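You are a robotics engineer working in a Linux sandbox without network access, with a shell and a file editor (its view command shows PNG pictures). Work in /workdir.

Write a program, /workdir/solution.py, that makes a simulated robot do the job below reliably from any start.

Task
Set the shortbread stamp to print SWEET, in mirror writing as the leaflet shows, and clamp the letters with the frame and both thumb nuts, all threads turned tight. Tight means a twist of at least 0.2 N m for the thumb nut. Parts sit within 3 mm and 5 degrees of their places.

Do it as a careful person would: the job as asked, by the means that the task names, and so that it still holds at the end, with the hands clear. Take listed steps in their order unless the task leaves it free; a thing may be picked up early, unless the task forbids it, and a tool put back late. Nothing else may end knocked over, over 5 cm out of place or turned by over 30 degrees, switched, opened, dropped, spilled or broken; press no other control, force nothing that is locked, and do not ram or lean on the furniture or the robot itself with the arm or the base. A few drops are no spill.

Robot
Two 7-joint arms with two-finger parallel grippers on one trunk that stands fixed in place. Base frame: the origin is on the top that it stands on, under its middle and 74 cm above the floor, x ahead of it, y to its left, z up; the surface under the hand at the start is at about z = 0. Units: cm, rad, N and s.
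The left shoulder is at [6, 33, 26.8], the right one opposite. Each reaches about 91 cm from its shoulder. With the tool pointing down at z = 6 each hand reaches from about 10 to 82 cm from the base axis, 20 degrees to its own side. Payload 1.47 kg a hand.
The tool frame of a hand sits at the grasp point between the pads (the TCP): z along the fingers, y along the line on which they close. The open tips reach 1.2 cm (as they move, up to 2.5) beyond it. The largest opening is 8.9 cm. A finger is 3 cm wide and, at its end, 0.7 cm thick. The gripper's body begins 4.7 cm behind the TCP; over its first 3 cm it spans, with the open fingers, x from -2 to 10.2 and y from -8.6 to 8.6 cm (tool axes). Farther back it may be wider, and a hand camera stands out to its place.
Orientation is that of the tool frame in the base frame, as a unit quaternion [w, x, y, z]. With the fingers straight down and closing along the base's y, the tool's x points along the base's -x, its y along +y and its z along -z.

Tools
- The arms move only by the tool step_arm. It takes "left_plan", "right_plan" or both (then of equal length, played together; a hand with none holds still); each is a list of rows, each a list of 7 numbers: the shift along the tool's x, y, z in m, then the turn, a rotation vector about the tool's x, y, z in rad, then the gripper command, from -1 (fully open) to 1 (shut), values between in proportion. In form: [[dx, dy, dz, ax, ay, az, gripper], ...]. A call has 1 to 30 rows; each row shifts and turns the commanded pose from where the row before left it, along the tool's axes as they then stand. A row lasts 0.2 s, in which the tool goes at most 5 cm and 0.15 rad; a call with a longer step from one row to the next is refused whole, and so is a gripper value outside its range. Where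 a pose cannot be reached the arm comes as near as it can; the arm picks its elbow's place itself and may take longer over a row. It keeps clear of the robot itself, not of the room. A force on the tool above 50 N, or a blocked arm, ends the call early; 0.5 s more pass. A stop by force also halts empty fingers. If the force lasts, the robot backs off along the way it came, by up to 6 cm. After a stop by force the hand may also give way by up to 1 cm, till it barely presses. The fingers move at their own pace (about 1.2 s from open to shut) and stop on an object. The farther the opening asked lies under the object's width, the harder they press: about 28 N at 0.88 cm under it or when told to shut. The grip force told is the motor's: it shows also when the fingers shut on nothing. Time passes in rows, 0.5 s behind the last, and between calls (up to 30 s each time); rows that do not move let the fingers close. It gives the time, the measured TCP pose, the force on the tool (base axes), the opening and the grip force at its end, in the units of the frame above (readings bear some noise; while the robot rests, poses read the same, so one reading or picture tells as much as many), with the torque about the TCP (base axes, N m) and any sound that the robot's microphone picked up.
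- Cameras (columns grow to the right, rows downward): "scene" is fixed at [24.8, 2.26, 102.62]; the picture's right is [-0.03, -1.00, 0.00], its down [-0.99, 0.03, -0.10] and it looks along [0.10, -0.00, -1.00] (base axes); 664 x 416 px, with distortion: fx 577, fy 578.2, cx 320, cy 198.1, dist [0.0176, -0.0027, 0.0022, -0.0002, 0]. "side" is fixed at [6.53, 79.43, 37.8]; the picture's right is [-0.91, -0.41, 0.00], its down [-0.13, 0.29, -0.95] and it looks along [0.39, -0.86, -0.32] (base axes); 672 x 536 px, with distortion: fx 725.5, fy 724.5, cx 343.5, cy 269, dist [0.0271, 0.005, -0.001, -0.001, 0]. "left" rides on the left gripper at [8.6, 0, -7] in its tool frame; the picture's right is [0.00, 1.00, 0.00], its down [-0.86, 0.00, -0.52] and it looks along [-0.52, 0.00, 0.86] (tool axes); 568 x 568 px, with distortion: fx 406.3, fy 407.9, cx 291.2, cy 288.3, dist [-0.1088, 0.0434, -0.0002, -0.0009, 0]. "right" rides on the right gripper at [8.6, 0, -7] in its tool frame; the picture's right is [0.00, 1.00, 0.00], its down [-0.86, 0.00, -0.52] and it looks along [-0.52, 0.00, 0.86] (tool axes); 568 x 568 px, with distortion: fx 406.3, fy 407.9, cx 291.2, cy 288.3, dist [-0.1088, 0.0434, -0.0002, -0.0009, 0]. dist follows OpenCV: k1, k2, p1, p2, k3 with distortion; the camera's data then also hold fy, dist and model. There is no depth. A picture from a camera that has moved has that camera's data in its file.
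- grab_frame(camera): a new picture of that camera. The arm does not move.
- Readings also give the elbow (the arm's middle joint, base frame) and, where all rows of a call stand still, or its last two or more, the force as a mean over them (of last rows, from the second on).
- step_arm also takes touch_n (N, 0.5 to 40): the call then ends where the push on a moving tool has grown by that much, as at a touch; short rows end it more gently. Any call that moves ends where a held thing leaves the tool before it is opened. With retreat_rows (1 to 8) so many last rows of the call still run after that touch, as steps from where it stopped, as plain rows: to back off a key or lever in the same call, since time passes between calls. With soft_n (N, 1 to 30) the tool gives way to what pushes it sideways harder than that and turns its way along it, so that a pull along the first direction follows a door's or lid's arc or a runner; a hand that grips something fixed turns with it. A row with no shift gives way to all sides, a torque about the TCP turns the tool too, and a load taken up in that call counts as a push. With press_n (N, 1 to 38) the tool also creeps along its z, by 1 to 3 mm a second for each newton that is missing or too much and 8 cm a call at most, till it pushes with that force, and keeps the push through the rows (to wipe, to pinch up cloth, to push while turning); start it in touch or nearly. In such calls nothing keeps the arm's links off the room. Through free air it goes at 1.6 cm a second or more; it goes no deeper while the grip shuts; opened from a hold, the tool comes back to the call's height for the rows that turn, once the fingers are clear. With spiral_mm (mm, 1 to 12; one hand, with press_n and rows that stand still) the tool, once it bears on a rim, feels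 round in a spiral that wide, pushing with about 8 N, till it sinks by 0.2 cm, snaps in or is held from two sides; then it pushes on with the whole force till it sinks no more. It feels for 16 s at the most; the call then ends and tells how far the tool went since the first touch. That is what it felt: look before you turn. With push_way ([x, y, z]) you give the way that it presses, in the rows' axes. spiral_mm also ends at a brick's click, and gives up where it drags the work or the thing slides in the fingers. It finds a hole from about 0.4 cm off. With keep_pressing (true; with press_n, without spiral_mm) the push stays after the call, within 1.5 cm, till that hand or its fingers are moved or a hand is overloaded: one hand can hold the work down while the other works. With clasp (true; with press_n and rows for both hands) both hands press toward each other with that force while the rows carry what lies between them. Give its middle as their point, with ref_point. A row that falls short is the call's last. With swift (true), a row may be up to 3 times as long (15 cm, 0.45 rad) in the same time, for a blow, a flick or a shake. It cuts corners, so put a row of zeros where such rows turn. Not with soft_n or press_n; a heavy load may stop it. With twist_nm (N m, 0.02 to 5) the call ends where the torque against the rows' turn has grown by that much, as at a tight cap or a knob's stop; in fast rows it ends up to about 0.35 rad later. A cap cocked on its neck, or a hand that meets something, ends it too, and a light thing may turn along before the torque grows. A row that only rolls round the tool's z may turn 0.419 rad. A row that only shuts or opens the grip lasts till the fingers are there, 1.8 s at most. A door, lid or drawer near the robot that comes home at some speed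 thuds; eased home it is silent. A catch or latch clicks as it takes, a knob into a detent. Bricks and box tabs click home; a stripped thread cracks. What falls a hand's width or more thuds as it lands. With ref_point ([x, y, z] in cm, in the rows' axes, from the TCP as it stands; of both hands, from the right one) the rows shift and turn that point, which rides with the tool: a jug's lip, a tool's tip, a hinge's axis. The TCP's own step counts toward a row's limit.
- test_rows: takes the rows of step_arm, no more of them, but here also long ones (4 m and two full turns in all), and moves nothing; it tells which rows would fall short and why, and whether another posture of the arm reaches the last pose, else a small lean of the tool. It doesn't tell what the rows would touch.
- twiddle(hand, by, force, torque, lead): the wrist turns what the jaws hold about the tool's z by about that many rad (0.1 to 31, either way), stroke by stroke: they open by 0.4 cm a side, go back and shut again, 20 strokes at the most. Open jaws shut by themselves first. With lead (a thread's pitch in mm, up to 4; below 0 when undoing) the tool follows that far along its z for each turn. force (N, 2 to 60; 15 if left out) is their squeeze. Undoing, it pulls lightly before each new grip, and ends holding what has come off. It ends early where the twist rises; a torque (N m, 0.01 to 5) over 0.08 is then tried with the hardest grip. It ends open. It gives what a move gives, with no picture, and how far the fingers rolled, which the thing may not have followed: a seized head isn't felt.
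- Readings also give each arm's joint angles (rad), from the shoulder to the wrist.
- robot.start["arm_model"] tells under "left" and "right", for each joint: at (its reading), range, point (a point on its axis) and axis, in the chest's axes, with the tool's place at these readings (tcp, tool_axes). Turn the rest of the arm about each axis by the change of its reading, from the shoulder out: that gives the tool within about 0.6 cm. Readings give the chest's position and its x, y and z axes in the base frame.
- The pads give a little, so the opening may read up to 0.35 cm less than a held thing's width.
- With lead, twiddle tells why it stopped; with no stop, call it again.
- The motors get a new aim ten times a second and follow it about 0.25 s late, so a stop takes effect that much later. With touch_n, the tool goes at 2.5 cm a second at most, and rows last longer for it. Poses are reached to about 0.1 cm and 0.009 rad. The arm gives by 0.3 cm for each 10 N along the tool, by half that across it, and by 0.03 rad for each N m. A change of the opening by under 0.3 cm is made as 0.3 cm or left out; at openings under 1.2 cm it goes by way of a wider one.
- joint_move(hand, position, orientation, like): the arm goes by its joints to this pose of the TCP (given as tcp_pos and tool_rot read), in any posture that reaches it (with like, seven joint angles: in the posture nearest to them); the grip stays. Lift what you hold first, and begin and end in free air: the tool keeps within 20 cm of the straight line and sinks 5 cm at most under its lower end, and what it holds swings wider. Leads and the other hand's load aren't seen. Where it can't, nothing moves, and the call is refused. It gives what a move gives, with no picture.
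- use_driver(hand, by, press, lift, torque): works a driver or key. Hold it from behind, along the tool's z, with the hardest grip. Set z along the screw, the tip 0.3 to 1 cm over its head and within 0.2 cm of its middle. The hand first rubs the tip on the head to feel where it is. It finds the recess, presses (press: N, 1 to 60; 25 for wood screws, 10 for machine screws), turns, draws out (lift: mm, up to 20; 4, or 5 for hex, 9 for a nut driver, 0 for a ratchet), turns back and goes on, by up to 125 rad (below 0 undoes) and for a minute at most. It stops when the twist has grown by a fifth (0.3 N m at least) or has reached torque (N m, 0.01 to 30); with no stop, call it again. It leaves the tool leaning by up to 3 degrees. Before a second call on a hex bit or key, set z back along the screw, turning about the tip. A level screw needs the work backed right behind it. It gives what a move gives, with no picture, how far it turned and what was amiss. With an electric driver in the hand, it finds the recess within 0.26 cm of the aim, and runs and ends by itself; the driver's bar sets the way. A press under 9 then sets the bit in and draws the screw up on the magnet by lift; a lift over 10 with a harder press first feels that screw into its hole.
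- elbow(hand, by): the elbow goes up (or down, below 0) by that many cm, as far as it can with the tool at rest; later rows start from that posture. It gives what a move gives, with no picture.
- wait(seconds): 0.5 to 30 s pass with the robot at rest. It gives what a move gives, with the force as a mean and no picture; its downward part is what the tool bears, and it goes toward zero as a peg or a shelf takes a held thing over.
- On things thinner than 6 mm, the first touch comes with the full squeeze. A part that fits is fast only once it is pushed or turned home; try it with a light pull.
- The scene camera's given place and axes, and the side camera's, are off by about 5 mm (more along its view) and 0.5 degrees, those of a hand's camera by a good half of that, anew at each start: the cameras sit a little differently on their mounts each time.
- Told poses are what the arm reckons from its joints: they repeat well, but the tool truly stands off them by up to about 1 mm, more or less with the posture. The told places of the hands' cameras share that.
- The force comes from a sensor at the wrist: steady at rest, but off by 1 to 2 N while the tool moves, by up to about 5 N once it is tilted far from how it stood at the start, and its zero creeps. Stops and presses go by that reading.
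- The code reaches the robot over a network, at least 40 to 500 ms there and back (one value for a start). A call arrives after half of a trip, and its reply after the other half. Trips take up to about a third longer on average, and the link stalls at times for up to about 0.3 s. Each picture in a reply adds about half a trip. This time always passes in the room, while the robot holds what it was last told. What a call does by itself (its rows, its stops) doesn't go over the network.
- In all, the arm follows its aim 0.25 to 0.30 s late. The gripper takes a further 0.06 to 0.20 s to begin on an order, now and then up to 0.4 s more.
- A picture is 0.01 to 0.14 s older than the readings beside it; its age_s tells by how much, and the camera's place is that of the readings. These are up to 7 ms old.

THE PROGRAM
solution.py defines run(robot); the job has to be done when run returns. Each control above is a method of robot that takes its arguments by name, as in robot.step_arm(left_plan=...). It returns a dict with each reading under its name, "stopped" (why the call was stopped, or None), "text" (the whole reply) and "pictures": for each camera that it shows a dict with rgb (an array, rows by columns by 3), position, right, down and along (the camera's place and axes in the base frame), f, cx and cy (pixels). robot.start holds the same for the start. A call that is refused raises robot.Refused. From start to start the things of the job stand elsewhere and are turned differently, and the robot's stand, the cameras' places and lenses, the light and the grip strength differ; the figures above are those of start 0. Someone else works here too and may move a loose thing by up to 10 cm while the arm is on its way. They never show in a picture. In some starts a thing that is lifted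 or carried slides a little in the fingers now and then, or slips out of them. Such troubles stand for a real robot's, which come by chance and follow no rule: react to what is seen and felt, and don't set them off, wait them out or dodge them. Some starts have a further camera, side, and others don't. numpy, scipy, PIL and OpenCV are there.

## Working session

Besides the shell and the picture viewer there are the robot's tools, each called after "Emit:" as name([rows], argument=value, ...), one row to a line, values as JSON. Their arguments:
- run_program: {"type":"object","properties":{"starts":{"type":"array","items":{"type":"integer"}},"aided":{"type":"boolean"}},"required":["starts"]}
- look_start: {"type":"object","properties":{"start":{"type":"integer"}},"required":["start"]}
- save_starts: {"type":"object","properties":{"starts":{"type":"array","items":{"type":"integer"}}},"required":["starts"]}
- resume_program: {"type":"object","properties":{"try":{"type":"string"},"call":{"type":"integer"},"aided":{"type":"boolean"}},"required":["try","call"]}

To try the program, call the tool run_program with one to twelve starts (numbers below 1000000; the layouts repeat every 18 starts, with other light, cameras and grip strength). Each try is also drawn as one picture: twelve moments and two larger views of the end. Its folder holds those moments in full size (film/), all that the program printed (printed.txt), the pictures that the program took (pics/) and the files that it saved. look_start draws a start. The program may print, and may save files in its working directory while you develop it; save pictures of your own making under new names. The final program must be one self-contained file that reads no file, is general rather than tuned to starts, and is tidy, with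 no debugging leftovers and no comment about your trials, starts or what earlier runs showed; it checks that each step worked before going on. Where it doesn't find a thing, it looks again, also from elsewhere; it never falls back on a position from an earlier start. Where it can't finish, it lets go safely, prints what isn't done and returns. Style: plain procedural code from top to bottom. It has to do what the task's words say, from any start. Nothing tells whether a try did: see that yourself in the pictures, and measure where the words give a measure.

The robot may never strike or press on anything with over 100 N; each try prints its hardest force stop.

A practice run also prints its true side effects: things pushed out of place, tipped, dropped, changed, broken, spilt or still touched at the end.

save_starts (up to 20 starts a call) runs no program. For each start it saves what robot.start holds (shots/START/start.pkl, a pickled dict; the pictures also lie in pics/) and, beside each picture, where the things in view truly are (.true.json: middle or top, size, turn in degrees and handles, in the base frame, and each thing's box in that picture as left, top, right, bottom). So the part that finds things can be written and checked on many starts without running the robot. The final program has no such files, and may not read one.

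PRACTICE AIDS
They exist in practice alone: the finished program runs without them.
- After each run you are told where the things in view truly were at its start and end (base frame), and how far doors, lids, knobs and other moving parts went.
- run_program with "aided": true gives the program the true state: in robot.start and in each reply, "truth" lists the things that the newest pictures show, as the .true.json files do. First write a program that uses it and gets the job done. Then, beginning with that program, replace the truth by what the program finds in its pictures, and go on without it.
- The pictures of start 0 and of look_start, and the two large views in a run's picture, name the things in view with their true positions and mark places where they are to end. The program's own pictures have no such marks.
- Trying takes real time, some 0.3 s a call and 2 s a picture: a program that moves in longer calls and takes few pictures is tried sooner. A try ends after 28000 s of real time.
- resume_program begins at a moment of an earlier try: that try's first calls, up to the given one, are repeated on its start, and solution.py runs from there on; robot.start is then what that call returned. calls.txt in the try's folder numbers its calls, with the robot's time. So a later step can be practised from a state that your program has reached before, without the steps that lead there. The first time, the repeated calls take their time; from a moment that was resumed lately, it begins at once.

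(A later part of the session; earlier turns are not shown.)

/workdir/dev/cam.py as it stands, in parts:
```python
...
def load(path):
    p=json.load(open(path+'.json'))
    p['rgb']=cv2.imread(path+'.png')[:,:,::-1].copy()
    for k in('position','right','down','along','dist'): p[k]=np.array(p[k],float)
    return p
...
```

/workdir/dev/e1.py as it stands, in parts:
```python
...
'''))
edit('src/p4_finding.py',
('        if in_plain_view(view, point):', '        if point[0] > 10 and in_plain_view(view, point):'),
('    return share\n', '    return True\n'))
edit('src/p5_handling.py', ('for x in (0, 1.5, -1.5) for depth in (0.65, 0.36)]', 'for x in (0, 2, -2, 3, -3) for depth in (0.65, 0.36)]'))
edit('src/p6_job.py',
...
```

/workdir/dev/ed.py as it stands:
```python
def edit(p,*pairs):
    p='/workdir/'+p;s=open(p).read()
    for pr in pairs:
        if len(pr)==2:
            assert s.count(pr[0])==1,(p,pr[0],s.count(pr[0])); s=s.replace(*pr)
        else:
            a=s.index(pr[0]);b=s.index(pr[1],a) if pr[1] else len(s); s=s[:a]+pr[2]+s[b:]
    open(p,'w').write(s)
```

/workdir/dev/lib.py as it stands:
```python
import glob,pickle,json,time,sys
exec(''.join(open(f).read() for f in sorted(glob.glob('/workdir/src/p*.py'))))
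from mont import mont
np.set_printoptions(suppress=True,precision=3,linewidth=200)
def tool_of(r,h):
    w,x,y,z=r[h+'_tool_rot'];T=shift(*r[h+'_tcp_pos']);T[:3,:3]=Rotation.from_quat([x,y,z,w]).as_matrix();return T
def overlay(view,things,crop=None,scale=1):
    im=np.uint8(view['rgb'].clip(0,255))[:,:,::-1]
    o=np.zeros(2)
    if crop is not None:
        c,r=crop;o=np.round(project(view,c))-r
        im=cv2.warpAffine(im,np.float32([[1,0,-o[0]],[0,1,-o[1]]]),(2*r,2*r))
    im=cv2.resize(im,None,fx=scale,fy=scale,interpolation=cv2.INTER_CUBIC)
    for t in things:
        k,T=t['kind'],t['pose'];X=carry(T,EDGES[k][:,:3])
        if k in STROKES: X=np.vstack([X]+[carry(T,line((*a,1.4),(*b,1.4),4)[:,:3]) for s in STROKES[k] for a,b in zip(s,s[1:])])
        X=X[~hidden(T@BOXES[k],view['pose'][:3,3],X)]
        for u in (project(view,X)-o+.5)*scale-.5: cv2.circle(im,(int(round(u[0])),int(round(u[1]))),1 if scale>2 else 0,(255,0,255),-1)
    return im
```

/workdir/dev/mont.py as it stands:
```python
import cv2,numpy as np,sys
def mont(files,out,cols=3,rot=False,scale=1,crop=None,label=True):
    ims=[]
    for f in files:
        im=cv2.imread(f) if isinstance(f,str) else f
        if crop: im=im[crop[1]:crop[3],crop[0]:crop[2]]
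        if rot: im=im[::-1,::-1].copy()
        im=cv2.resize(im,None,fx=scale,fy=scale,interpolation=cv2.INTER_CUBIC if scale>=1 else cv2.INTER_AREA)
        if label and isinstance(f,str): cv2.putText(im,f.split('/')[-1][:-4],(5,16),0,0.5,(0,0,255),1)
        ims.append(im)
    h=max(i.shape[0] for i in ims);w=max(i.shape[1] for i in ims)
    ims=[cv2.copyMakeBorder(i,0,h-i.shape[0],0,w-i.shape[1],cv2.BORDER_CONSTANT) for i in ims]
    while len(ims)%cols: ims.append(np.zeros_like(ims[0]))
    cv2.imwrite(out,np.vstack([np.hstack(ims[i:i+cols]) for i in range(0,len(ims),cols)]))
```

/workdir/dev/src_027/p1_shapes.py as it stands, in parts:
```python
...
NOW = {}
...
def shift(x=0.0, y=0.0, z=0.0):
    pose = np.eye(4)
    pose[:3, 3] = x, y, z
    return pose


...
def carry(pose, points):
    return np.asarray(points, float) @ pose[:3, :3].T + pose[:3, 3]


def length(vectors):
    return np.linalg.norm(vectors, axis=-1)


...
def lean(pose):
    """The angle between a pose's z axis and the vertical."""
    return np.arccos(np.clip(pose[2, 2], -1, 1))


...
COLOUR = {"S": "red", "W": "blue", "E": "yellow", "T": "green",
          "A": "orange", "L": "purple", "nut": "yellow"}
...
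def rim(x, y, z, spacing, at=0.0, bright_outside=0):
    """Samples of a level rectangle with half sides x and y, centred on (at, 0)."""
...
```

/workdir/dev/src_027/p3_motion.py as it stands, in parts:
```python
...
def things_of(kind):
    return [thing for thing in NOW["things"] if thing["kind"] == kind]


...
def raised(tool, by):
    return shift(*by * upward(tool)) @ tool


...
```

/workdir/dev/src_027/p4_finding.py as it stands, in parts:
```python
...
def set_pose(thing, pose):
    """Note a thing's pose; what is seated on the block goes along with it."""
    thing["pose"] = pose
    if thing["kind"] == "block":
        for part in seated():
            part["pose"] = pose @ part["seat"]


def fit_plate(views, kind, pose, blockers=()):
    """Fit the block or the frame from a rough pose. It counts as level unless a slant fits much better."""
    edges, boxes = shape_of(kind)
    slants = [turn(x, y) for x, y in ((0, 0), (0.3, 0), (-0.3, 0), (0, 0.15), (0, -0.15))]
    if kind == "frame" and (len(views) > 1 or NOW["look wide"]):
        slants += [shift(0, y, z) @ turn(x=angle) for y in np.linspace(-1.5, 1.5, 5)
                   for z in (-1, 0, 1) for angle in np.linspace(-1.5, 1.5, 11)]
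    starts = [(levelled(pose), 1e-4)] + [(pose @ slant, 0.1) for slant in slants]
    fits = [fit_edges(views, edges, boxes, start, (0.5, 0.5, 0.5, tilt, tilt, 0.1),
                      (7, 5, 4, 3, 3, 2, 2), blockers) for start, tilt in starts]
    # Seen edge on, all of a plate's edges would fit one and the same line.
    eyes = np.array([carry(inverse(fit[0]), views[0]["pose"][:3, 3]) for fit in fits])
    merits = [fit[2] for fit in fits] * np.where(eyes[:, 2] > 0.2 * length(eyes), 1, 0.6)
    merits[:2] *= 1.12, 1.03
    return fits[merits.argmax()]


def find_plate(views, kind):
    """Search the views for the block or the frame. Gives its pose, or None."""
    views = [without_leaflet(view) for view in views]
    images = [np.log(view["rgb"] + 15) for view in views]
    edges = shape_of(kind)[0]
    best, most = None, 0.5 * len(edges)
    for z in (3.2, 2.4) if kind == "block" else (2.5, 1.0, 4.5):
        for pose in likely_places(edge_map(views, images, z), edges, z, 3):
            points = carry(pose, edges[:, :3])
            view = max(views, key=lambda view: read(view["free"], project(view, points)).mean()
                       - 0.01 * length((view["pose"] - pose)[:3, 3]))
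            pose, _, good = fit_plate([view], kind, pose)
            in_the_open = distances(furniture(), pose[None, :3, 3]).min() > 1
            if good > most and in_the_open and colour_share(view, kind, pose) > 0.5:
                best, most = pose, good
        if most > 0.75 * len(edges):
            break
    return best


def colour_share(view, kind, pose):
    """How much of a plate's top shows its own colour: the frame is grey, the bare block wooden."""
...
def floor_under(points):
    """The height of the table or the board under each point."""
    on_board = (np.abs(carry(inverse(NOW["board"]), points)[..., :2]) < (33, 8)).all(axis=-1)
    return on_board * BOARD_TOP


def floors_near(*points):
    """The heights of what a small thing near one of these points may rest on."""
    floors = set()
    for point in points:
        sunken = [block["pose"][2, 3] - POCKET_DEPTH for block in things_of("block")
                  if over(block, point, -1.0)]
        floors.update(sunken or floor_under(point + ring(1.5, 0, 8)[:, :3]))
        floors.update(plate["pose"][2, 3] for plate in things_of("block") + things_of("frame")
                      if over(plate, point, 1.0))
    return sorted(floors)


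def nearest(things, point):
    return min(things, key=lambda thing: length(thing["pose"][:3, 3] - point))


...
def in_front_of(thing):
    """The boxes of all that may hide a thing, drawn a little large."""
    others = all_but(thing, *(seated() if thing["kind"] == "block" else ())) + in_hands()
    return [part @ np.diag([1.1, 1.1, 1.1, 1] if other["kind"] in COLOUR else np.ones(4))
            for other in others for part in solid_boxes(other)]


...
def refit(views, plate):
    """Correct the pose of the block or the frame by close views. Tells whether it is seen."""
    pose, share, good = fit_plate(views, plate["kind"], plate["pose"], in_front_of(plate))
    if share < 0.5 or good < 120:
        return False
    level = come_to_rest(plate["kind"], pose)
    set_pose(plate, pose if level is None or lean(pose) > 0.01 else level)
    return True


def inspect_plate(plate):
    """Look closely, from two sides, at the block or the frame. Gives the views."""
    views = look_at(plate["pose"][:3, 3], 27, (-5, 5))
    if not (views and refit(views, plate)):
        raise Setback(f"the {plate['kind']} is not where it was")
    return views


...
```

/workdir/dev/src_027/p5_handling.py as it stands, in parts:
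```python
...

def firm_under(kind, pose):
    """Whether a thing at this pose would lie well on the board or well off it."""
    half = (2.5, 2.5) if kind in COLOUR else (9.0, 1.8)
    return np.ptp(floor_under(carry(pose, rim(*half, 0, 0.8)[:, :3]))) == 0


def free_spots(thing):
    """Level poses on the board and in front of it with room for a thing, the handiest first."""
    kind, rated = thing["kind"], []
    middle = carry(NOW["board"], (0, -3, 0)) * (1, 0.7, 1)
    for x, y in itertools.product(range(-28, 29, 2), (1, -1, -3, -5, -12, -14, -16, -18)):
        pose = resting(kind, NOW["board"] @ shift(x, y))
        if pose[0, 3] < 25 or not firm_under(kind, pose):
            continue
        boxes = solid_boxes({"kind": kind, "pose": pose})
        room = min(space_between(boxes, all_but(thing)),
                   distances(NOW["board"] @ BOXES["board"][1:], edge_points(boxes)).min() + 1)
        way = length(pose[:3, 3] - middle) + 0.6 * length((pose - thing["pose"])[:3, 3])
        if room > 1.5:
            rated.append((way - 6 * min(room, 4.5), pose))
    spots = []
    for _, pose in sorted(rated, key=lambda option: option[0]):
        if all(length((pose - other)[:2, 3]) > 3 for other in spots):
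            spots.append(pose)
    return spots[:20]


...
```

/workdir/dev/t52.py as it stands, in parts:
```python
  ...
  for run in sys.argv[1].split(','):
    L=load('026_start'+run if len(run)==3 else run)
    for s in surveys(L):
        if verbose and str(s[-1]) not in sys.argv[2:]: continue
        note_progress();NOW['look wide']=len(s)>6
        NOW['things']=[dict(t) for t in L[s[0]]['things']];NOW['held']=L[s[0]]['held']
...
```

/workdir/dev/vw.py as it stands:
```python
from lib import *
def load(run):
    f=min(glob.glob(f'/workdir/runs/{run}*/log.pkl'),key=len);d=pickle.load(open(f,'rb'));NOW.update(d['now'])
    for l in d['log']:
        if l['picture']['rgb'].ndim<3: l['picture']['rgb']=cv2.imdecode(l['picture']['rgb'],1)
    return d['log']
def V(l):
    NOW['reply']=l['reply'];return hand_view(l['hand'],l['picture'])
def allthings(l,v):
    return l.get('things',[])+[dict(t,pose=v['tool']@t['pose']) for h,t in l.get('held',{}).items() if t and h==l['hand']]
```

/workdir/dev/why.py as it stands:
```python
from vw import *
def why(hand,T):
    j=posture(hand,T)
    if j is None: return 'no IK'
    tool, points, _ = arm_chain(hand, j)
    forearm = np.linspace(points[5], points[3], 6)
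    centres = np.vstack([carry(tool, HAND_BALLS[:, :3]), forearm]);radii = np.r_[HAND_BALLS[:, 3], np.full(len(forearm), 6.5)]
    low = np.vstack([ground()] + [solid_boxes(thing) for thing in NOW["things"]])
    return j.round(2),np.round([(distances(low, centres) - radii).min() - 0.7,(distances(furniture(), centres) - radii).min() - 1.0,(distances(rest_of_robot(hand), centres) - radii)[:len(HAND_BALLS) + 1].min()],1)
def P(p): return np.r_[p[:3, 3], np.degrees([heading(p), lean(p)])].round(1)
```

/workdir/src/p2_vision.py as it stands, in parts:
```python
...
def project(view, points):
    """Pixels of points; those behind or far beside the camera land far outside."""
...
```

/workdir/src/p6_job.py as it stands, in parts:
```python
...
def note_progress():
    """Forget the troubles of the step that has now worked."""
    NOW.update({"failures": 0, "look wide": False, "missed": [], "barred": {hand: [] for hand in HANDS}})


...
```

```bash
cd /workdir/dev && (python t52.py 759 123 140 > b1.txt) & cd /workdir/dev && python t52.py 763 83 100 117 > b2.txt; wait; cat b1.txt b2.txt; python - <<'E'
from why import *
ims=[]
for run,idx,c in (('759',range(119,141),(36.1,10,1.9)),('763',list(range(79,84))+list(range(86,101)),(36.7,1.2,2))):
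    L=load('026_start'+run)
    for i in idx:
        v=V(L[i]);u=project(v,np.array(c))
        if (u>100).all() and (u<468).all():
            im=overlay(v,[],(np.array(c),130),1.5);cv2.putText(im,f'{run} {i}',(5,20),0,.7,(0,0,255),2);ims.append(im)
mont(ims[:12],'m1.png',4)
E
```

```text
      [ 40.    3.2   2.5 -90.    0. ] -> [ 40.    3.3   3.1 -88.4   0. ] 0.51 0.51 colour 0.0 [40.966  6.414 40.165]
      [ 36.8   9.8   2.5 -95.4   0. ] -> [ 36.8  10.1   2.3 -89.5  15.9] 0.51 0.51 colour 0.26 [40.966  6.414 40.165]
      [ 39.    8.    2.5 -79.1   0. ] -> [ 38.9   8.    2.6 -77.7   9.5] 0.46 0.46 colour 0.3 [40.966  6.414 40.165]
      [ 40.5   3.8   1.  -87.2   0. ] -> [ 40.4   3.7   1.1 -88.8   0. ] 0.58 0.58 colour 0.05 [40.966  6.414 40.165]
      [ 35.8  10.    1.  -81.8   0. ] -> [ 36.   10.1   1.  -80.9  22.8] 0.42 0.42 colour 0.3 [40.966  6.414 40.165]
      [ 36.8   9.5   1.  -95.4   0. ] -> [ 36.8   9.7   0.3 -93.5   0. ] 0.42 0.42 colour 0.28 [40.966  6.414 40.165]
      [ 40.2   3.    4.5 -90.    0. ] -> [ 40.3   2.9   4.7 -88.3  12.8] 0.65 0.65 colour 0.0 [40.966  6.414 40.165]
      [ 39.2   7.5   4.5 -79.1   0. ] -> [ 39.3   7.6   4.9 -77.3   0. ] 0.4 0.4 colour 0.23 [40.966  6.414 40.165]
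      [ 37.2  11.2   4.5 -70.9   0. ] -> [ 37.2  11.4   4.3 -70.3   0. ] 0.29 0.29 colour 0.23 [40.966  6.414 40.165]
759 119 123 ([36.1, 10.0, 1.9], -89.0, 128) None 4
      [ 35.8  10.2   2.5 -90.    0. ] -> [ 35.8  10.    1.8 -88.7  51.8] 0.95 0.95 colour 0.33 [40.849 17.375 40.162]
      [ 34.8   9.8   2.5 -76.3   0. ] -> [ 36.1  10.1   2.3 -78.6   3.6] 0.39 0.39 colour 0.24 [40.849 17.375 40.162]
      [ 18.2 -58.    2.5 -62.7   0. ] -> [ 18.7 -57.5   1.5 -58.8  96.3] 0.85 0.85 colour 0.99 [ 20.121 -51.48   39.979]
759 126 140 ([36.1, 10.0, 1.9], -89.0, 128) [ 18.5 -57.6   1.5 -58.8  96.3] 7
      [ 40.5  10.5   2.5 -90.    0. ] -> [ 40.4  10.7   3.1 -88.1   0. ] 0.52 0.52 colour 0.0 [40.968 21.024 40.114]
      [ 36.    0.8   2.5 -84.5   0. ] -> [ 36.    1.1   2.  -86.1  18.6] 0.63 0.63 colour 0.41 [40.808 -2.334 40.342]
      [ 36.8   1.2   2.5 -79.1   0. ] -> [ 36.8   1.1   2.3 -79.7   0. ] 0.38 0.38 colour 0.15 [40.808 -2.334 40.342]
      [ 36.    1.    1.  -84.5   0. ] -> [ 35.7   1.    0.1 -86.3   0. ] 0.59 0.59 colour 0.44 [40.808 -2.334 40.342]
      [ 40.8  10.8   1.  -90.    0. ] -> [ 40.7  10.9   1.9 -91.1  11.5] 0.62 0.62 colour 0.0 [40.968 21.024 40.114]
      [ 38.    2.    1.  -70.9   0. ] -> [ 38.    1.8   0.9 -72.7   0. ] 0.37 0.37 colour 0.21 [40.808 -2.334 40.342]
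      [ 40.5  10.8   4.5 -90.    0. ] -> [ 40.2  11.    5.5 -91.4   9.8] 0.58 0.58 colour 0.0 [40.968 21.024 40.114]
      [ 36.2  -0.5   4.5 -81.8   0. ] -> [ 36.2  -0.5   4.7 -82.2   0. ] 0.37 0.37 colour 0.34 [40.808 -2.334 40.342]
      [ 37.    0.8   4.5 -79.1   0. ] -> [ 37.1   0.8   3.9 -80.4  22.2] 0.43 0.43 colour 0.17 [40.808 -2.334 40.342]
763 79 83 ([36.7, 1.2, 2.0], -86.0, 56) None 5
      [ 36.5   1.    2.5 -84.5   0. ] -> [ 36.5   1.1   2.  -86.2  56.8] 0.98 0.98 colour 0.21 [41.068 -7.868 40.369]
      [ 35.2   0.5   2.5 -70.9   0. ] -> [ 35.4   0.9   1.7 -72.   51.8] 0.45 0.45 colour 0.18 [41.068 -7.868 40.369]
      [ 35.8   1.2   2.5 -98.1   0. ] -> [ 35.5   1.8   1.6 -98.6  84.6] 0.48 0.48 colour 0.2 [41.068 -7.868 40.369]
      [ 37.    1.2   1.  -87.2   0. ] -> [ 36.5   1.1   1.9 -86.3  56.8] 0.98 0.98 colour 0.22 [41.068 -7.868 40.369]
      [ 36.2   1.2   1.  -92.7   0. ] -> [ 37.6   1.1   2.6 -91.2  51.5] 0.53 0.53 colour 0.29 [41.068 -7.868 40.369]
      [  35.2    1.2    1.  -100.9    0. ] -> [ 36.2   1.    1.8 -98.3  86.4] 0.45 0.45 colour 0.43 [41.068 -7.868 40.369]
      [ 35.8   0.5   4.5 -84.5   0. ] -> [ 36.6   1.    2.4 -86.1  57.2] 0.97 0.97 colour 0.18 [41.068 -7.868 40.369]
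      [ 35.8   1.2   4.5 -87.2   0. ] -> [ 36.6   1.1   2.4 -86.1  57.1] 0.98 0.98 colour 0.2 [41.068 -7.868 40.369]
      [ 40.5  10.5   4.5 -90.    0. ] -> [ 40.6  10.6   3.8 -90.2   5.5] 0.7 0.7 colour 0.0 [40.961 15.645 40.061]
763 86 100 ([36.7, 1.2, 2.0], -86.0, 56) None 23
      [ 36.2   1.2   2.5 -87.2   0. ] -> [ 36.4   1.2   2.1 -86.4  56.9] 0.96 0.96 colour 0.14 [40.924  3.936 40.074]
      [ 35.8   0.8   2.5 -79.1   0. ] -> [ 37.1   1.2   1.5 -81.8  57. ] 0.5 0.5 colour 0.55 [40.924  3.936 40.074]
      [ 37.    1.2   2.5 -73.6   0. ] -> [ 36.6   0.9   1.5 -76.2  77.6] 0.42 0.42 colour 0.34 [40.924  3.936 40.074]
      [ 37.2   1.2   1.  -84.5   0. ] -> [ 36.4   1.2   2.1 -86.4  56.9] 0.95 0.95 colour 0.13 [40.924  3.936 40.074]
      [ 36.5   1.    1.  -92.7   0. ] -> [ 36.6   1.3   1.3 -90.1  57.4] 0.52 0.52 colour 0.49 [40.924  3.936 40.074]
      [ 35.8   1.2   1.  -95.4   0. ] -> [ 35.4   1.2   2.8 -95.   65.3] 0.47 0.47 colour 0.18 [40.924  3.936 40.074]
      [ 35.8   0.8   4.5 -84.5   0. ] -> [ 36.5   1.1   2.2 -86.5  57. ] 0.96 0.96 colour 0.14 [40.924  3.936 40.074]
      [ 40.5  10.8   4.5 -90.    0. ] -> [ 40.7  11.    6.2 -90.7  22.8] 0.65 0.65 colour 0.01 [40.924  3.936 40.074]
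      [ 36.2   1.5   4.5 -92.7   0. ] -> [ 36.4   1.1   3.3 -90.9  72.1] 0.48 0.48 colour 0.21 [40.924  3.936 40.074]
763 103 117 ([36.7, 1.2, 2.0], -86.0, 56) None 22
```

View /workdir/dev/m1.png

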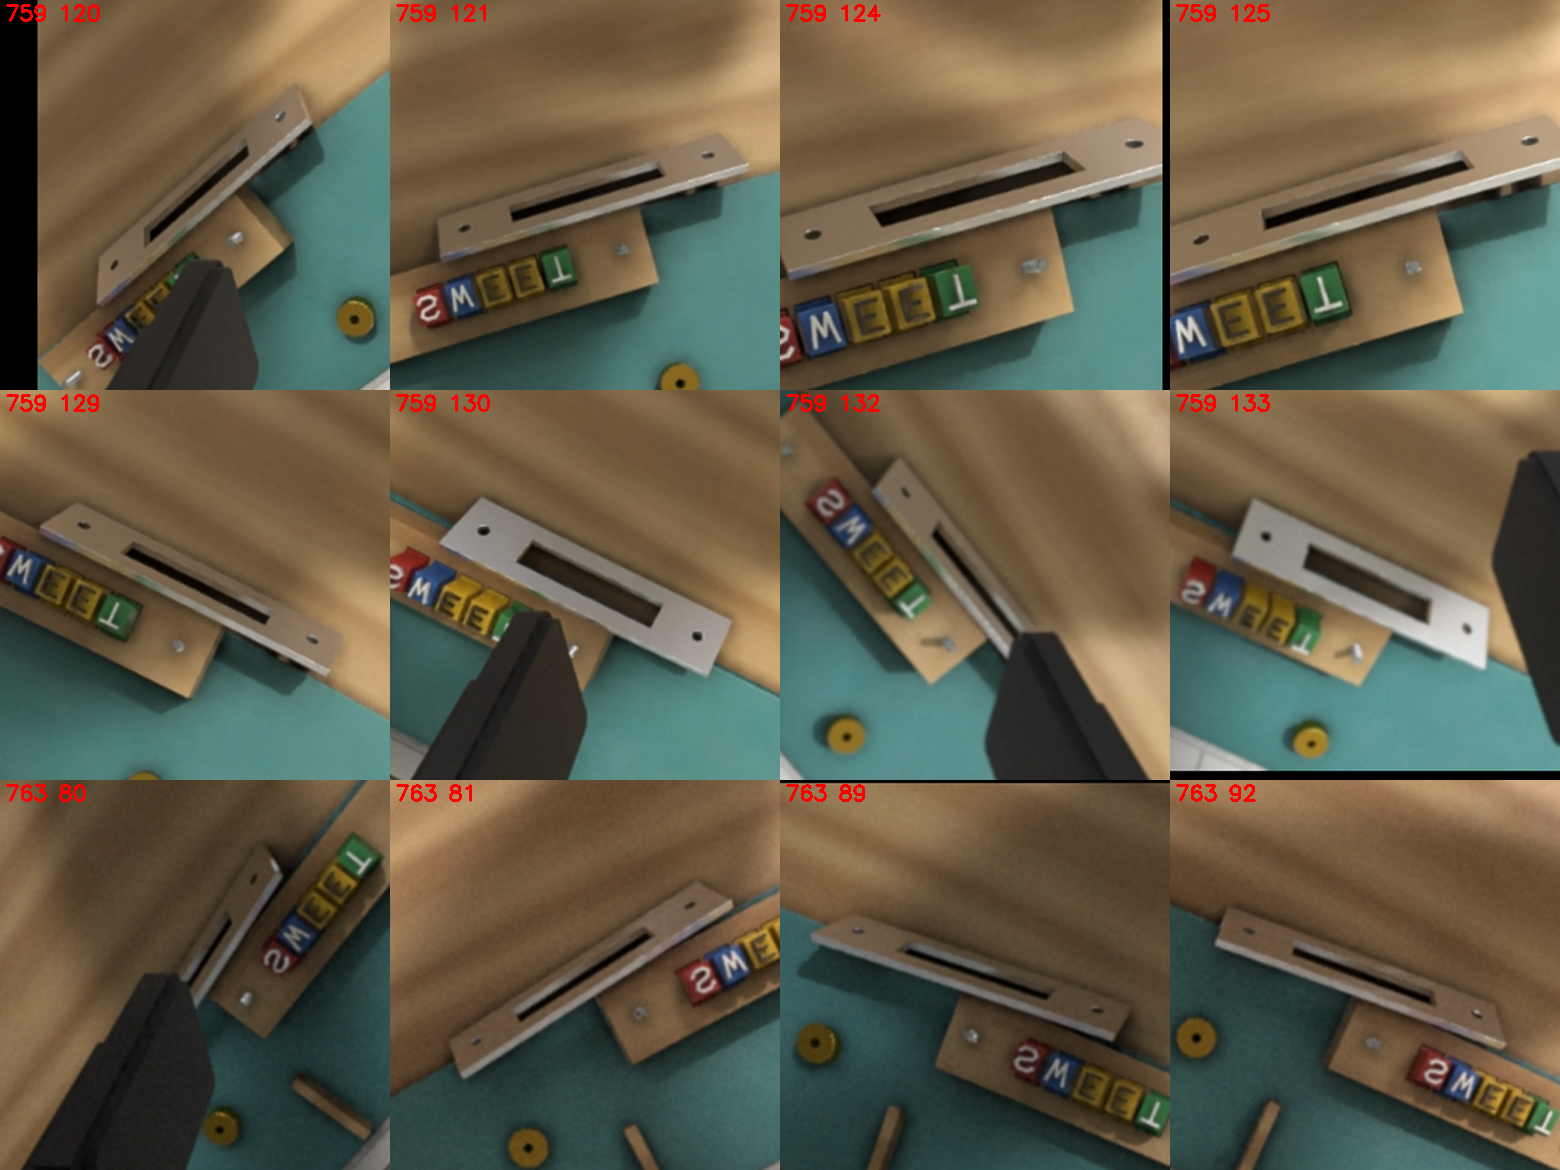

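```bash
cd /workdir/dev && python - <<'E'
from ed import edit
edit('src/p4_finding.py',
('''(len(views) > 1 or NOW["look wide"]):''','''(len(views) > 1 or NOW["failures"]):'''),
('''    merits = [fit[2] for fit in fits] * np.where(eyes[:, 2] > 0.2 * length(eyes), 1, 0.6)
    merits[:2] *= 1.12, 1.03
    return fits[merits.argmax()]
''','''    counts = [fit[2] for fit in fits] * np.where(eyes[:, 2] > 0.2 * length(eyes), 1, 0.56)
    best = np.argmax(np.r_[counts[:2] * (1.12, 1.03), counts[2:]])
    return *fits[best][:2], counts[best]
'''),
('''            if good > most and in_the_open and colour_share(view, kind, pose) > 0.5:
''','''            # The shiny frame takes on the colour of the ground where it leans steeply.
            mirrors = kind == "frame" and lean(pose) > 0.5 and good > 0.8 * len(edges)
            if good > most and in_the_open and (mirrors or colour_share(view, kind, pose) > 0.5):
'''))
E
(python t52.py 749,752,759 > b1.txt) & python t52.py 763,764 > b2.txt; wait; cat b1.txt b2.txt; python --version
```

```text
749 0 4 ([49.5, -11.5, 2.3], -90.0, 0) [ 49.5 -11.6   2.2 -90.    0. ] 2
749 20 24 ([49.5, -11.5, 2.3], -90.0, 0) [ 49.5 -11.5   2.2 -90.    0. ] 1
749 43 57 ([49.5, -11.5, 2.3], -90.0, 0) [ 49.4 -11.5   2.2 -90.    0. ] 2
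749 103 107 ([35.2, 6.0, 0.7], -90.0, 11) [ 35.1   6.    0.7 -90.   11.8] 2
749 112 116 ([31.0, 6.1, 0.3], -90.0, 0) [ 30.9   6.1   0.2 -89.7   0. ] 1
749 122 126 ([35.4, 3.8, 0.7], -90.0, 11) [ 35.3   3.8   0.6 -90.5  12.6] 1
749 131 135 ([31.1, 3.9, 0.3], -90.0, 0) [ 31.1   3.8   0.2 -90.3   0. ] 1
752 0 4 ([44.5, -1.5, 2.3], -90.0, 0) [ 44.5  -1.5   2.3 -90.    0. ] 1
752 25 29 ([44.5, -1.5, 2.3], -90.0, 0) [ 44.4  -1.5   2.2 -90.    0. ] 1
752 35 39 ([44.5, -1.5, 2.3], -90.0, 0) [ 44.4  -1.5   2.2 -90.    0. ] 1
752 45 49 ([44.5, -1.5, 2.3], -90.0, 0) [ 44.5  -1.5   2.2 -90.    0. ] 1
752 109 113 ([44.5, -1.5, 2.3], -90.0, 0) [ 44.4  -1.5   2.2 -90.    0. ] 1
752 133 137 ([23.2, 17.8, 0.3], -91.0, 0) [ 23.1  17.9   0.2 -91.3   0. ] 1
752 147 151 ([24.0, 20.9, 1.5], -90.0, 34) [ 23.8  20.9   1.4 -90.1  34. ] 2
752 154 158 ([24.0, 20.9, 1.5], -90.0, 34) [ 23.7  21.    1.4 -90.   30.2] 4
752 165 169 ([23.9, 20.9, 1.4], -90.0, 34) [ 23.7  20.9   1.4 -90.4  33.2] 3
759 0 4 ([49.6, -8.5, 2.3], -91.0, 0) [ 49.5  -8.4   2.2 -90.6   0. ] 1
759 21 25 ([49.6, -8.5, 2.3], -91.0, 0) [ 49.5  -8.5   2.4 -90.7   0. ] 1
759 35 39 ([49.6, -8.5, 2.3], -91.0, 0) [ 49.5  -8.3   2.4 -90.7   0. ] 1
759 77 81 ([49.6, -8.5, 2.3], -91.0, 0) [ 49.5  -8.4   2.4 -90.7   0. ] 1
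759 109 113 ([32.6, 8.7, 0.3], -90.0, 180) [ 32.4   8.7   0.3 -89.3   0. ] 1
759 119 123 ([36.1, 10.0, 1.9], -89.0, 128) None 4
759 126 140 ([36.1, 10.0, 1.9], -89.0, 128) None 5
759 145 159 ([36.1, 10.0, 1.9], -89.0, 128) None 5
763 0 4 ([49.5, -6.5, 2.3], -90.0, 0) [ 49.4  -6.5   2.3 -90.1   0. ] 2
763 21 25 ([49.5, -6.5, 2.3], -90.0, 0) [ 49.5  -6.6   2.2 -90.2   0. ] 1
763 79 83 ([36.7, 1.2, 2.0], -86.0, 56) None 4
763 86 100 ([36.7, 1.2, 2.0], -86.0, 56) None 5
763 103 117 ([36.7, 1.2, 2.0], -86.0, 56) None 4
764 0 4 ([49.5, -1.5, 2.3], -90.0, 0) [ 49.4  -1.5   2.2 -89.9   0. ] 1
764 21 25 ([49.5, -1.5, 2.3], -90.0, 0) [ 49.5  -1.5   2.3 -90.    0. ] 1
764 32 36 ([49.5, -1.5, 2.3], -90.0, 0) [ 49.4  -1.7   2.2 -90.    0. ] 1
764 90 94 ([28.3, 3.3, 0.3], -91.0, 0) [ 28.4   3.1   0.1 -91.3   0. ] 2
764 104 108 ([28.1, 4.5, 0.3], 90.0, 0) [ 28.    4.5   0.2 -90.    0. ] 1
Python 3.13.15
```

```bash
cd /workdir/dev && cat > t53.py <<'E'
"""Replay inspect_plate."""
from why import *
import lib
G=vars(lib)
ims=[]
for run in sys.argv[1].split(','):
    L=load('026_start'+run if len(run)==3 else run);note_progress();NOW['failures']=1;i=0
    while i<len(L)-1:
        l=L[i]
        if not(l['tag'].endswith('inspect_plate') and L[i+1]['tag']==l['tag']): i+=1;continue
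        if len(sys.argv)>2 and str(i) not in sys.argv[2:]: i+=2;continue
        NOW['things']=[dict(t) for t in l['things']];NOW['held']=l['held'];vs=[V(l),V(L[i+1])]
        mid=shift(*(vs[0]['tool'][:3,3]+vs[1]['tool'][:3,3])/2);mid[:3,:3]=vs[0]['tool'][:3,:3]
        point=(mid@shift(8.6-.39*27,0,.92*27-7))[:3,3]
        t=nearest(things_of('block')+things_of('frame'),point);b=t['pose']
        r=fit_plate(vs,t['kind'],b,in_front_of(t))
        ok=refit(vs,t)
        tr=[x for x in l['truth']+L[i+1]['truth'] if x['name'].endswith(t['kind'])]
        print(run,i,t['kind'],ok,P(b),P(t['pose']@shift(z=-.25 if t['kind']=='frame' else -.45)),round(r[1],2),r[2],tr and (tr[0]['centre'],tr[0]['yaw'],tr[0]['tilt']),flush=True)
        if len(sys.argv)>2: ims+=[overlay(v,things_of('block')+things_of('frame'),(t['pose'][:3,3],190),2) for v in vs]
        i+=2
if ims: mont(ims,'m1.png',2)
E
(python t53.py 749,752,759 > b1.txt) & python t53.py 763,764 > b2.txt; wait; cat b1.txt b2.txt | cut -c1-170; python t53.py 752 152
```

```text
749 5 block True [38.2  8.4  3.2 -1.1  0. ] [38.2  8.4  2.8 -1.1  0. ] 0.97 694.0 ([38.3, 8.4, 2.8], -1.0, 0)
749 9 block True [ 40.2   5.9   3.2 -90.    0. ] [ 40.2   5.8   2.7 -90.1   0. ] 1.0 713.0 ([40.3, 5.8, 2.8], -90.0, 0)
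749 25 block True [ 40.2   5.8   3.1 -90.1   0. ] [ 40.2   5.9   2.8 -90.1   0. ] 0.98 650.0 ([40.3, 5.9, 2.8], -90.0, 0)
749 58 block True [ 40.3   5.8   3.1 -90.2   0. ] [ 40.2   5.8   2.8 -90.1   0. ] 0.94 515.0 ([40.3, 5.8, 2.8], -90.0, 0)
749 100 frame True [ 49.4 -11.5   2.5 -90.    0. ] [ 49.5 -11.5   2.2 -90.    0. ] 1.0 584.0 ([49.5, -11.5, 2.3], -90.0, 0)
749 108 block True [ 40.1   5.8   3.1 -89.8   0. ] [ 40.1   5.7   2.8 -89.8   0. ] 0.9 411.0 ([40.2, 5.8, 2.8], -90.0, 0)
749 110 frame True [ 35.1   6.    0.9 -90.   11.8] [ 35.1   6.    0.6 -89.9  11.5] 1.0 584.0 ([35.2, 6.0, 0.7], -90.0, 11)
749 117 block True [ 40.1   5.8   3.1 -89.8   0. ] [ 40.1   5.8   2.8 -89.8   0. ] 0.96 436.0 ([40.2, 5.8, 2.8], -90.0, 0)
749 119 frame True [ 30.9   6.1   0.5 -89.7   0. ] [ 30.9   6.1   0.2 -89.7   0. ] 1.0 584.0 ([31.0, 6.1, 0.3], -90.0, 0)
749 127 block True [ 40.1   5.8   3.1 -89.8   0. ] [ 40.1   5.8   2.8 -89.8   0. ] 0.93 424.0 ([40.2, 5.8, 2.8], -90.0, 0)
749 129 frame True [ 35.2   3.8   0.9 -90.5  12.6] [ 35.3   3.8   0.7 -90.4  12.4] 1.0 584.0 ([35.4, 3.8, 0.7], -90.0, 11)
749 136 block True [ 40.3   5.7   3.2 -89.8   0. ] [ 40.1   5.8   2.7 -89.8   0. ] 0.89 408.0 ([40.2, 5.8, 2.8], -90.0, 0)
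749 140 frame True [ 31.1   3.8   0.4 -90.3   0. ] [ 31.    3.9   0.2 -90.2   0. ] 1.0 584.0 ([31.1, 3.9, 0.3], -90.0, 0)
749 144 frame True [ 40.2   5.8   3.6 -89.8   0. ] [ 40.2   5.7   3.4 -90.    0. ] 0.97 436.0 ([40.2, 5.8, 3.5], -90.0, 0)
752 5 block True [ 30.6  18.5   2.9 -85.1  10.1] [ 30.7  18.4   2.5 -85.1  10.4] 0.99 706.0 ([30.8, 18.4, 2.5], -85.0, 10)
752 9 block True [ 28.2  16.    2.4 -89.9   0. ] [ 28.2  16.    2.  -89.9   0. ] 0.99 710.0 ([28.2, 16.0, 2.0], -90.0, 0)
752 30 block True [ 28.1  16.    2.5 -89.9   0. ] [ 28.2  16.    2.  -90.    0. ] 0.9 549.0 ([28.2, 16.0, 2.0], -90.0, 0)
752 40 block True [ 28.2  16.1   2.3 -89.9   0. ] [ 28.1  16.    2.  -90.    0. ] 0.93 546.0 ([28.2, 16.0, 2.0], -90.0, 0)
752 50 block True [ 28.1  16.    2.4 -89.9   0. ] [ 28.2  16.    2.  -90.    0. ] 0.97 642.0 ([28.2, 16.0, 2.0], -90.0, 0)
752 114 block True [ 28.1  16.    2.5 -89.9   0. ] [ 28.2  16.    2.  -90.    0. ] 0.94 516.0 ([28.2, 15.9, 2.0], -90.0, 0)
752 130 frame True [ 44.4  -1.5   2.5 -90.    0. ] [ 44.5  -1.5   2.2 -90.    0. ] 1.0 584.0 ([44.5, -1.5, 2.3], -90.0, 0)
752 138 block True [ 28.1  16.    2.4 -90.1   0. ] [ 28.2  15.9   1.9 -90.1   0. ] 0.94 428.0 ([28.3, 15.9, 2.0], -90.0, 0)
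752 140 frame True [ 23.1  17.9   0.5 -91.3   0. ] [ 23.1  17.8   0.2 -91.4   0. ] 1.0 584.0 ([23.2, 17.8, 0.3], -91.0, 0)
752 144 frame True [ 37.1  30.    1.3 -89.9   0. ] [ 37.1  30.1   1.  -89.7   0. ] 1.0 584.0 ([37.2, 30.0, 1.1], -90.0, 0)
752 152 block True [ 28.1  15.9   2.4 -90.2   0. ] [ 28.2  15.9   1.9 -90.4   3.2] 0.81 368.0 ([28.3, 15.9, 2.0], -90.0, 0)
752 159 block True [ 28.1  15.9   2.3 -90.2   0. ] [ 28.2  15.9   2.  -90.1   0. ] 0.9 331.0 ([28.3, 15.9, 2.0], -90.0, 0)
752 163 frame True [ 23.7  21.    1.7 -90.   34. ] [ 23.9  20.9   1.5 -90.1  34.2] 1.0 584.0 ([24.0, 20.9, 1.5], -90.0, 34)
752 170 block True [ 28.1  15.9   2.4 -90.1   0. ] [ 28.2  15.9   2.  -90.2   0. ] 0.92 420.0 ([28.3, 15.9, 2.0], -90.0, 0)
752 172 frame True [ 23.5  20.9   1.6 -90.4  33. ] [ 23.8  20.9   1.4 -90.2  33.5] 0.99 578.0 ([23.9, 20.9, 1.4], -90.0, 34)
759 5 block True [ 36.5   7.5   2.9 -40.7   0. ] [ 36.6   7.4   2.6 -40.9   5. ] 0.98 700.0 ([36.7, 7.4, 2.7], -41.0, 5)
759 9 block True [40.4  3.1  3.2 89.5  0. ] [40.3  3.1  2.8 89.4  0. ] 0.98 699.0 ([40.4, 3.1, 2.8], 89.0, 0)
759 26 block True [ 40.3   3.1   3.1 -90.5   0. ] [ 40.3   3.1   2.8 -90.5   0. ] 0.92 561.0 ([40.4, 3.1, 2.8], 89.0, 0)
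759 40 block True [ 40.4   3.2   3.3 -90.7   0. ] [ 40.3   3.1   2.7 -90.5   0. ] 0.98 648.0 ([40.4, 3.1, 2.8], 89.0, 0)
759 82 block True [ 40.1   3.3   3.4 -89.    0. ] [ 40.    3.3   2.8 -88.9   0. ] 0.89 492.0 ([40.1, 3.3, 2.8], 91.0, 0)
759 106 frame True [ 49.5  -8.4   2.6 -90.7   0. ] [ 49.6  -8.4   2.3 -90.7   0. ] 0.97 564.0 ([49.6, -8.5, 2.3], -91.0, 0)
759 114 block True [ 40.    3.3   3.2 -88.8   0. ] [ 40.    3.2   2.8 -88.8   0. ] 0.89 406.0 ([40.1, 3.2, 2.8], 91.0, 0)
759 116 frame True [ 32.4   8.7   0.5 -89.3   0. ] [ 32.5   8.8   0.2 -89.4   0. ] 1.0 584.0 ([32.6, 8.7, 0.3], -90.0, 180)
759 124 block True [ 40.    3.3   3.1 -88.9   0. ] [ 40.    3.2   2.7 -88.8   0. ] 0.77 351.0 ([40.1, 3.2, 2.8], 91.0, 0)
759 141 block True [ 40.1   3.3   3.1 -89.4   3.2] [ 40.    3.2   2.8 -88.8   0. ] 0.71 326.0 ([40.1, 3.2, 2.8], 91.0, 0)
759 143 frame False [ 19.  -57.9   1.5 -58.8  96.3] [ 18.8 -58.1   1.5 -58.8  96.3] 0.28 162.0 ([36.1, 10.0, 1.9], -89.0, 128)
759 160 block True [ 40.2   3.3   3.3 -89.5   0. ] [ 40.    3.2   2.7 -88.8   0.9] 0.96 359.0 ([40.1, 3.2, 2.8], 91.0, 0)
759 162 frame True [ 35.9  10.1   2.9 -88.4  52.6] [ 36.   10.1   1.8 -88.8  51.8] 0.95 554.0 ([36.1, 10.0, 1.9], -89.0, 128)
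763 5 block True [  35.9   15.3    3.1 -153.2    0. ] [  35.9   15.3    2.6 -152.6    4.3] 0.96 687.0 ([36.0, 15.3, 2.7], 27.0, 4)
763 9 block True [ 40.2  10.9   3.2 -90.    0. ] [ 40.2  10.8   2.7 -90.2   0. ] 0.99 708.0 ([40.2, 10.8, 2.8], 90.0, 0)
763 26 block True [ 40.2  10.8   3.2 -90.3   0. ] [ 40.2  10.7   2.7 -90.3   0. ] 0.91 554.0 ([40.2, 10.8, 2.8], 90.0, 0)
763 76 frame True [ 49.5  -6.6   2.5 -90.2   0. ] [ 49.5  -6.6   2.2 -90.2   0. ] 1.0 584.0 ([49.5, -6.5, 2.3], -90.0, 0)
763 84 block True [ 40.4  10.8   3.3 -90.4   0. ] [ 40.4  10.7   2.8 -90.4   0. ] 0.87 398.0 ([40.4, 10.7, 2.8], 90.0, 0)
763 101 block True [ 40.3  10.7   3.2 -90.4   0. ] [ 40.4  10.7   2.8 -90.4   0. ] 0.84 385.0 ([40.4, 10.7, 2.8], 90.0, 0)
763 118 block True [ 40.4  10.7   3.2 -90.4   0. ] [ 40.4  10.7   2.8 -90.4   0. ] 0.89 406.0 ([40.4, 10.7, 2.8], 90.0, 0)
764 5 block True [  36.    11.2    2.9 -176.5    0. ] [  36.2   11.2    2.7 -175.3    4.5] 0.96 687.0 ([36.2, 11.2, 2.7], 5.0, 4)
764 9 block True [ 33.2   7.8   2.4 -89.9   0. ] [ 33.2   7.8   2.  -90.    0. ] 1.0 716.0 ([33.2, 7.8, 2.0], 90.0, 0)
764 26 block True [ 33.2   7.8   2.3 -90.    0. ] [ 33.2   7.8   2.  -90.    0. ] 0.92 560.0 ([33.2, 7.8, 2.0], 90.0, 0)
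764 37 block True [ 33.2   7.7   2.3 -90.1   0. ] [ 33.2   7.9   2.  -90.    0. ] 0.92 566.0 ([33.2, 7.8, 2.0], 90.0, 0)
764 87 frame True [ 49.4  -1.7   2.5 -90.    0. ] [ 49.4  -1.6   2.2 -90.    0. ] 0.96 562.0 ([49.5, -1.5, 2.3], -90.0, 0)
764 95 block True [ 33.2   7.8   2.4 -90.    0. ] [ 33.2   7.8   2.  -90.    0. ] 0.87 397.0 ([33.2, 7.8, 2.0], 90.0, 0)
764 97 frame True [ 28.6   3.    1.  -90.2   4.3] [ 28.3   3.3   0.2 -91.2   0. ] 1.0 583.0 ([28.3, 3.3, 0.3], -91.0, 0)
764 101 frame True [40.2 13.9  1.3 90.1  0. ] [40.2 13.9  1.  90.3  0. ] 1.0 584.0 ([40.2, 13.8, 1.1], 90.0, 0)
764 109 block True [ 33.2   7.8   2.4 -90.    2.4] [ 33.3   7.8   2.  -90.1   0. ] 0.96 438.0 ([33.3, 7.8, 2.0], 90.0, 0)
764 113 frame True [ 28.    4.5   0.5 -90.    0. ] [ 28.1   4.5   0.2 -90.1   0. ] 1.0 584.0 ([28.1, 4.5, 0.3], 90.0, 0)
764 117 frame True [40.2 13.9  1.3 90.1  0. ] [40.2 13.8  1.  90.3  0. ] 1.0 584.0 ([40.2, 13.8, 1.1], -90.0, 0)
764 121 frame True [ 33.3   7.8   2.9 -90.1   0. ] [ 33.3   7.9   2.6 -89.8   0. ] 0.99 455.0 ([33.3, 7.8, 2.7], -90.0, 0)
752 152 block True [ 28.1  15.9   2.4 -90.2   0. ] [ 28.2  15.9   1.9 -90.4   3.2] 0.81 368.0 ([28.3, 15.9, 2.0], -90.0, 0)
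```

View /workdir/dev/m1.png

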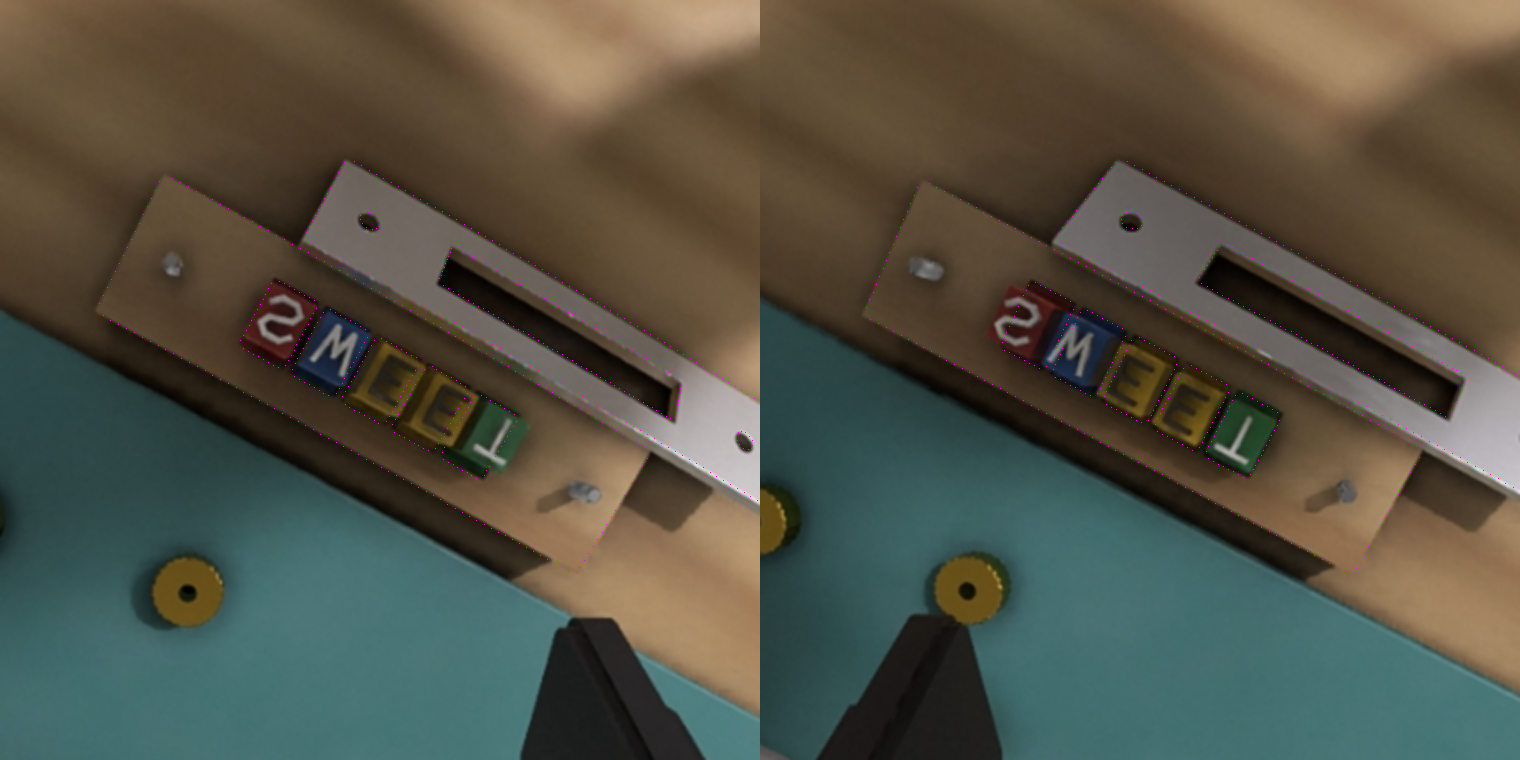

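```bash
cd /workdir/dev && python - <<'E'
from ed import edit
edit('src/p4_finding.py',
('''    set_pose(plate, pose if level is None or lean(pose) > 0.01 else level)
''','''    # On even ground it could only lean if its middle were raised.
    flat = level is not None and (
        lean(pose) < 0.01 or (firm_under(plate["kind"], level) and pose[2, 3] < level[2, 3] + 0.12))
    set_pose(plate, level if flat else pose)
'''),
('''def floors_near(''','''def firm_under(kind, pose):
    """Whether a thing at this pose would lie well on the board or well off it."""
    half = (2.5, 2.5) if kind in COLOUR else (9.0, 1.8)
    return np.ptp(floor_under(carry(pose, rim(*half, 0, 0.8)[:, :3]))) == 0


def floors_near('''))
edit('src/p5_handling.py',('def firm_under(','def free_spots(',''))
edit('dev/t52.py',("NOW['look wide']=len(s)>6","NOW['look wide']=len(s)>6;NOW['failures']=1"))
E
(python t52.py 749,752,759 > b1.txt) & python t52.py 763,764 > b2.txt; wait; cat b1.txt b2.txt | grep -v ' 0) '; python t53.py 752 152
```

```text
749 103 107 ([35.2, 6.0, 0.7], -90.0, 11) [ 35.1   6.    0.7 -90.   11.8] 7
749 122 126 ([35.4, 3.8, 0.7], -90.0, 11) [ 35.3   3.8   0.6 -90.5  12.6] 6
752 147 151 ([24.0, 20.9, 1.5], -90.0, 34) [ 23.8  20.9   1.5 -89.8  34.4] 6
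752 154 158 ([24.0, 20.9, 1.5], -90.0, 34) [ 23.9  21.    1.6 -89.7  34.2] 6
752 165 169 ([23.9, 20.9, 1.4], -90.0, 34) [ 23.8  20.9   1.5 -90.4  33.3] 6
759 109 113 ([32.6, 8.7, 0.3], -90.0, 180) [ 32.4   8.7   0.3 -89.3   0. ] 6
759 119 123 ([36.1, 10.0, 1.9], -89.0, 128) [ 36.   10.1   0.8 -89.4  54.4] 19
759 126 140 ([36.1, 10.0, 1.9], -89.0, 128) [ 36.   10.    1.7 -88.7  51.8] 6
759 145 159 ([36.1, 10.0, 1.9], -89.0, 128) [ 36.   10.1   1.7 -88.7  51.9] 6
763 79 83 ([36.7, 1.2, 2.0], -86.0, 56) [ 37.5   1.2   2.5 -86.1  65.4] 7
763 86 100 ([36.7, 1.2, 2.0], -86.0, 56) [ 36.7   1.1   1.9 -86.2  56.8] 7
763 103 117 ([36.7, 1.2, 2.0], -86.0, 56) [ 36.7   1.2   1.9 -86.4  56.9] 7
752 152 block True [ 28.1  15.9   2.4 -90.2   0. ] [ 28.2  15.9   2.  -90.4   0. ] 0.81 368.0 ([28.3, 15.9, 2.0], -90.0, 0)
```

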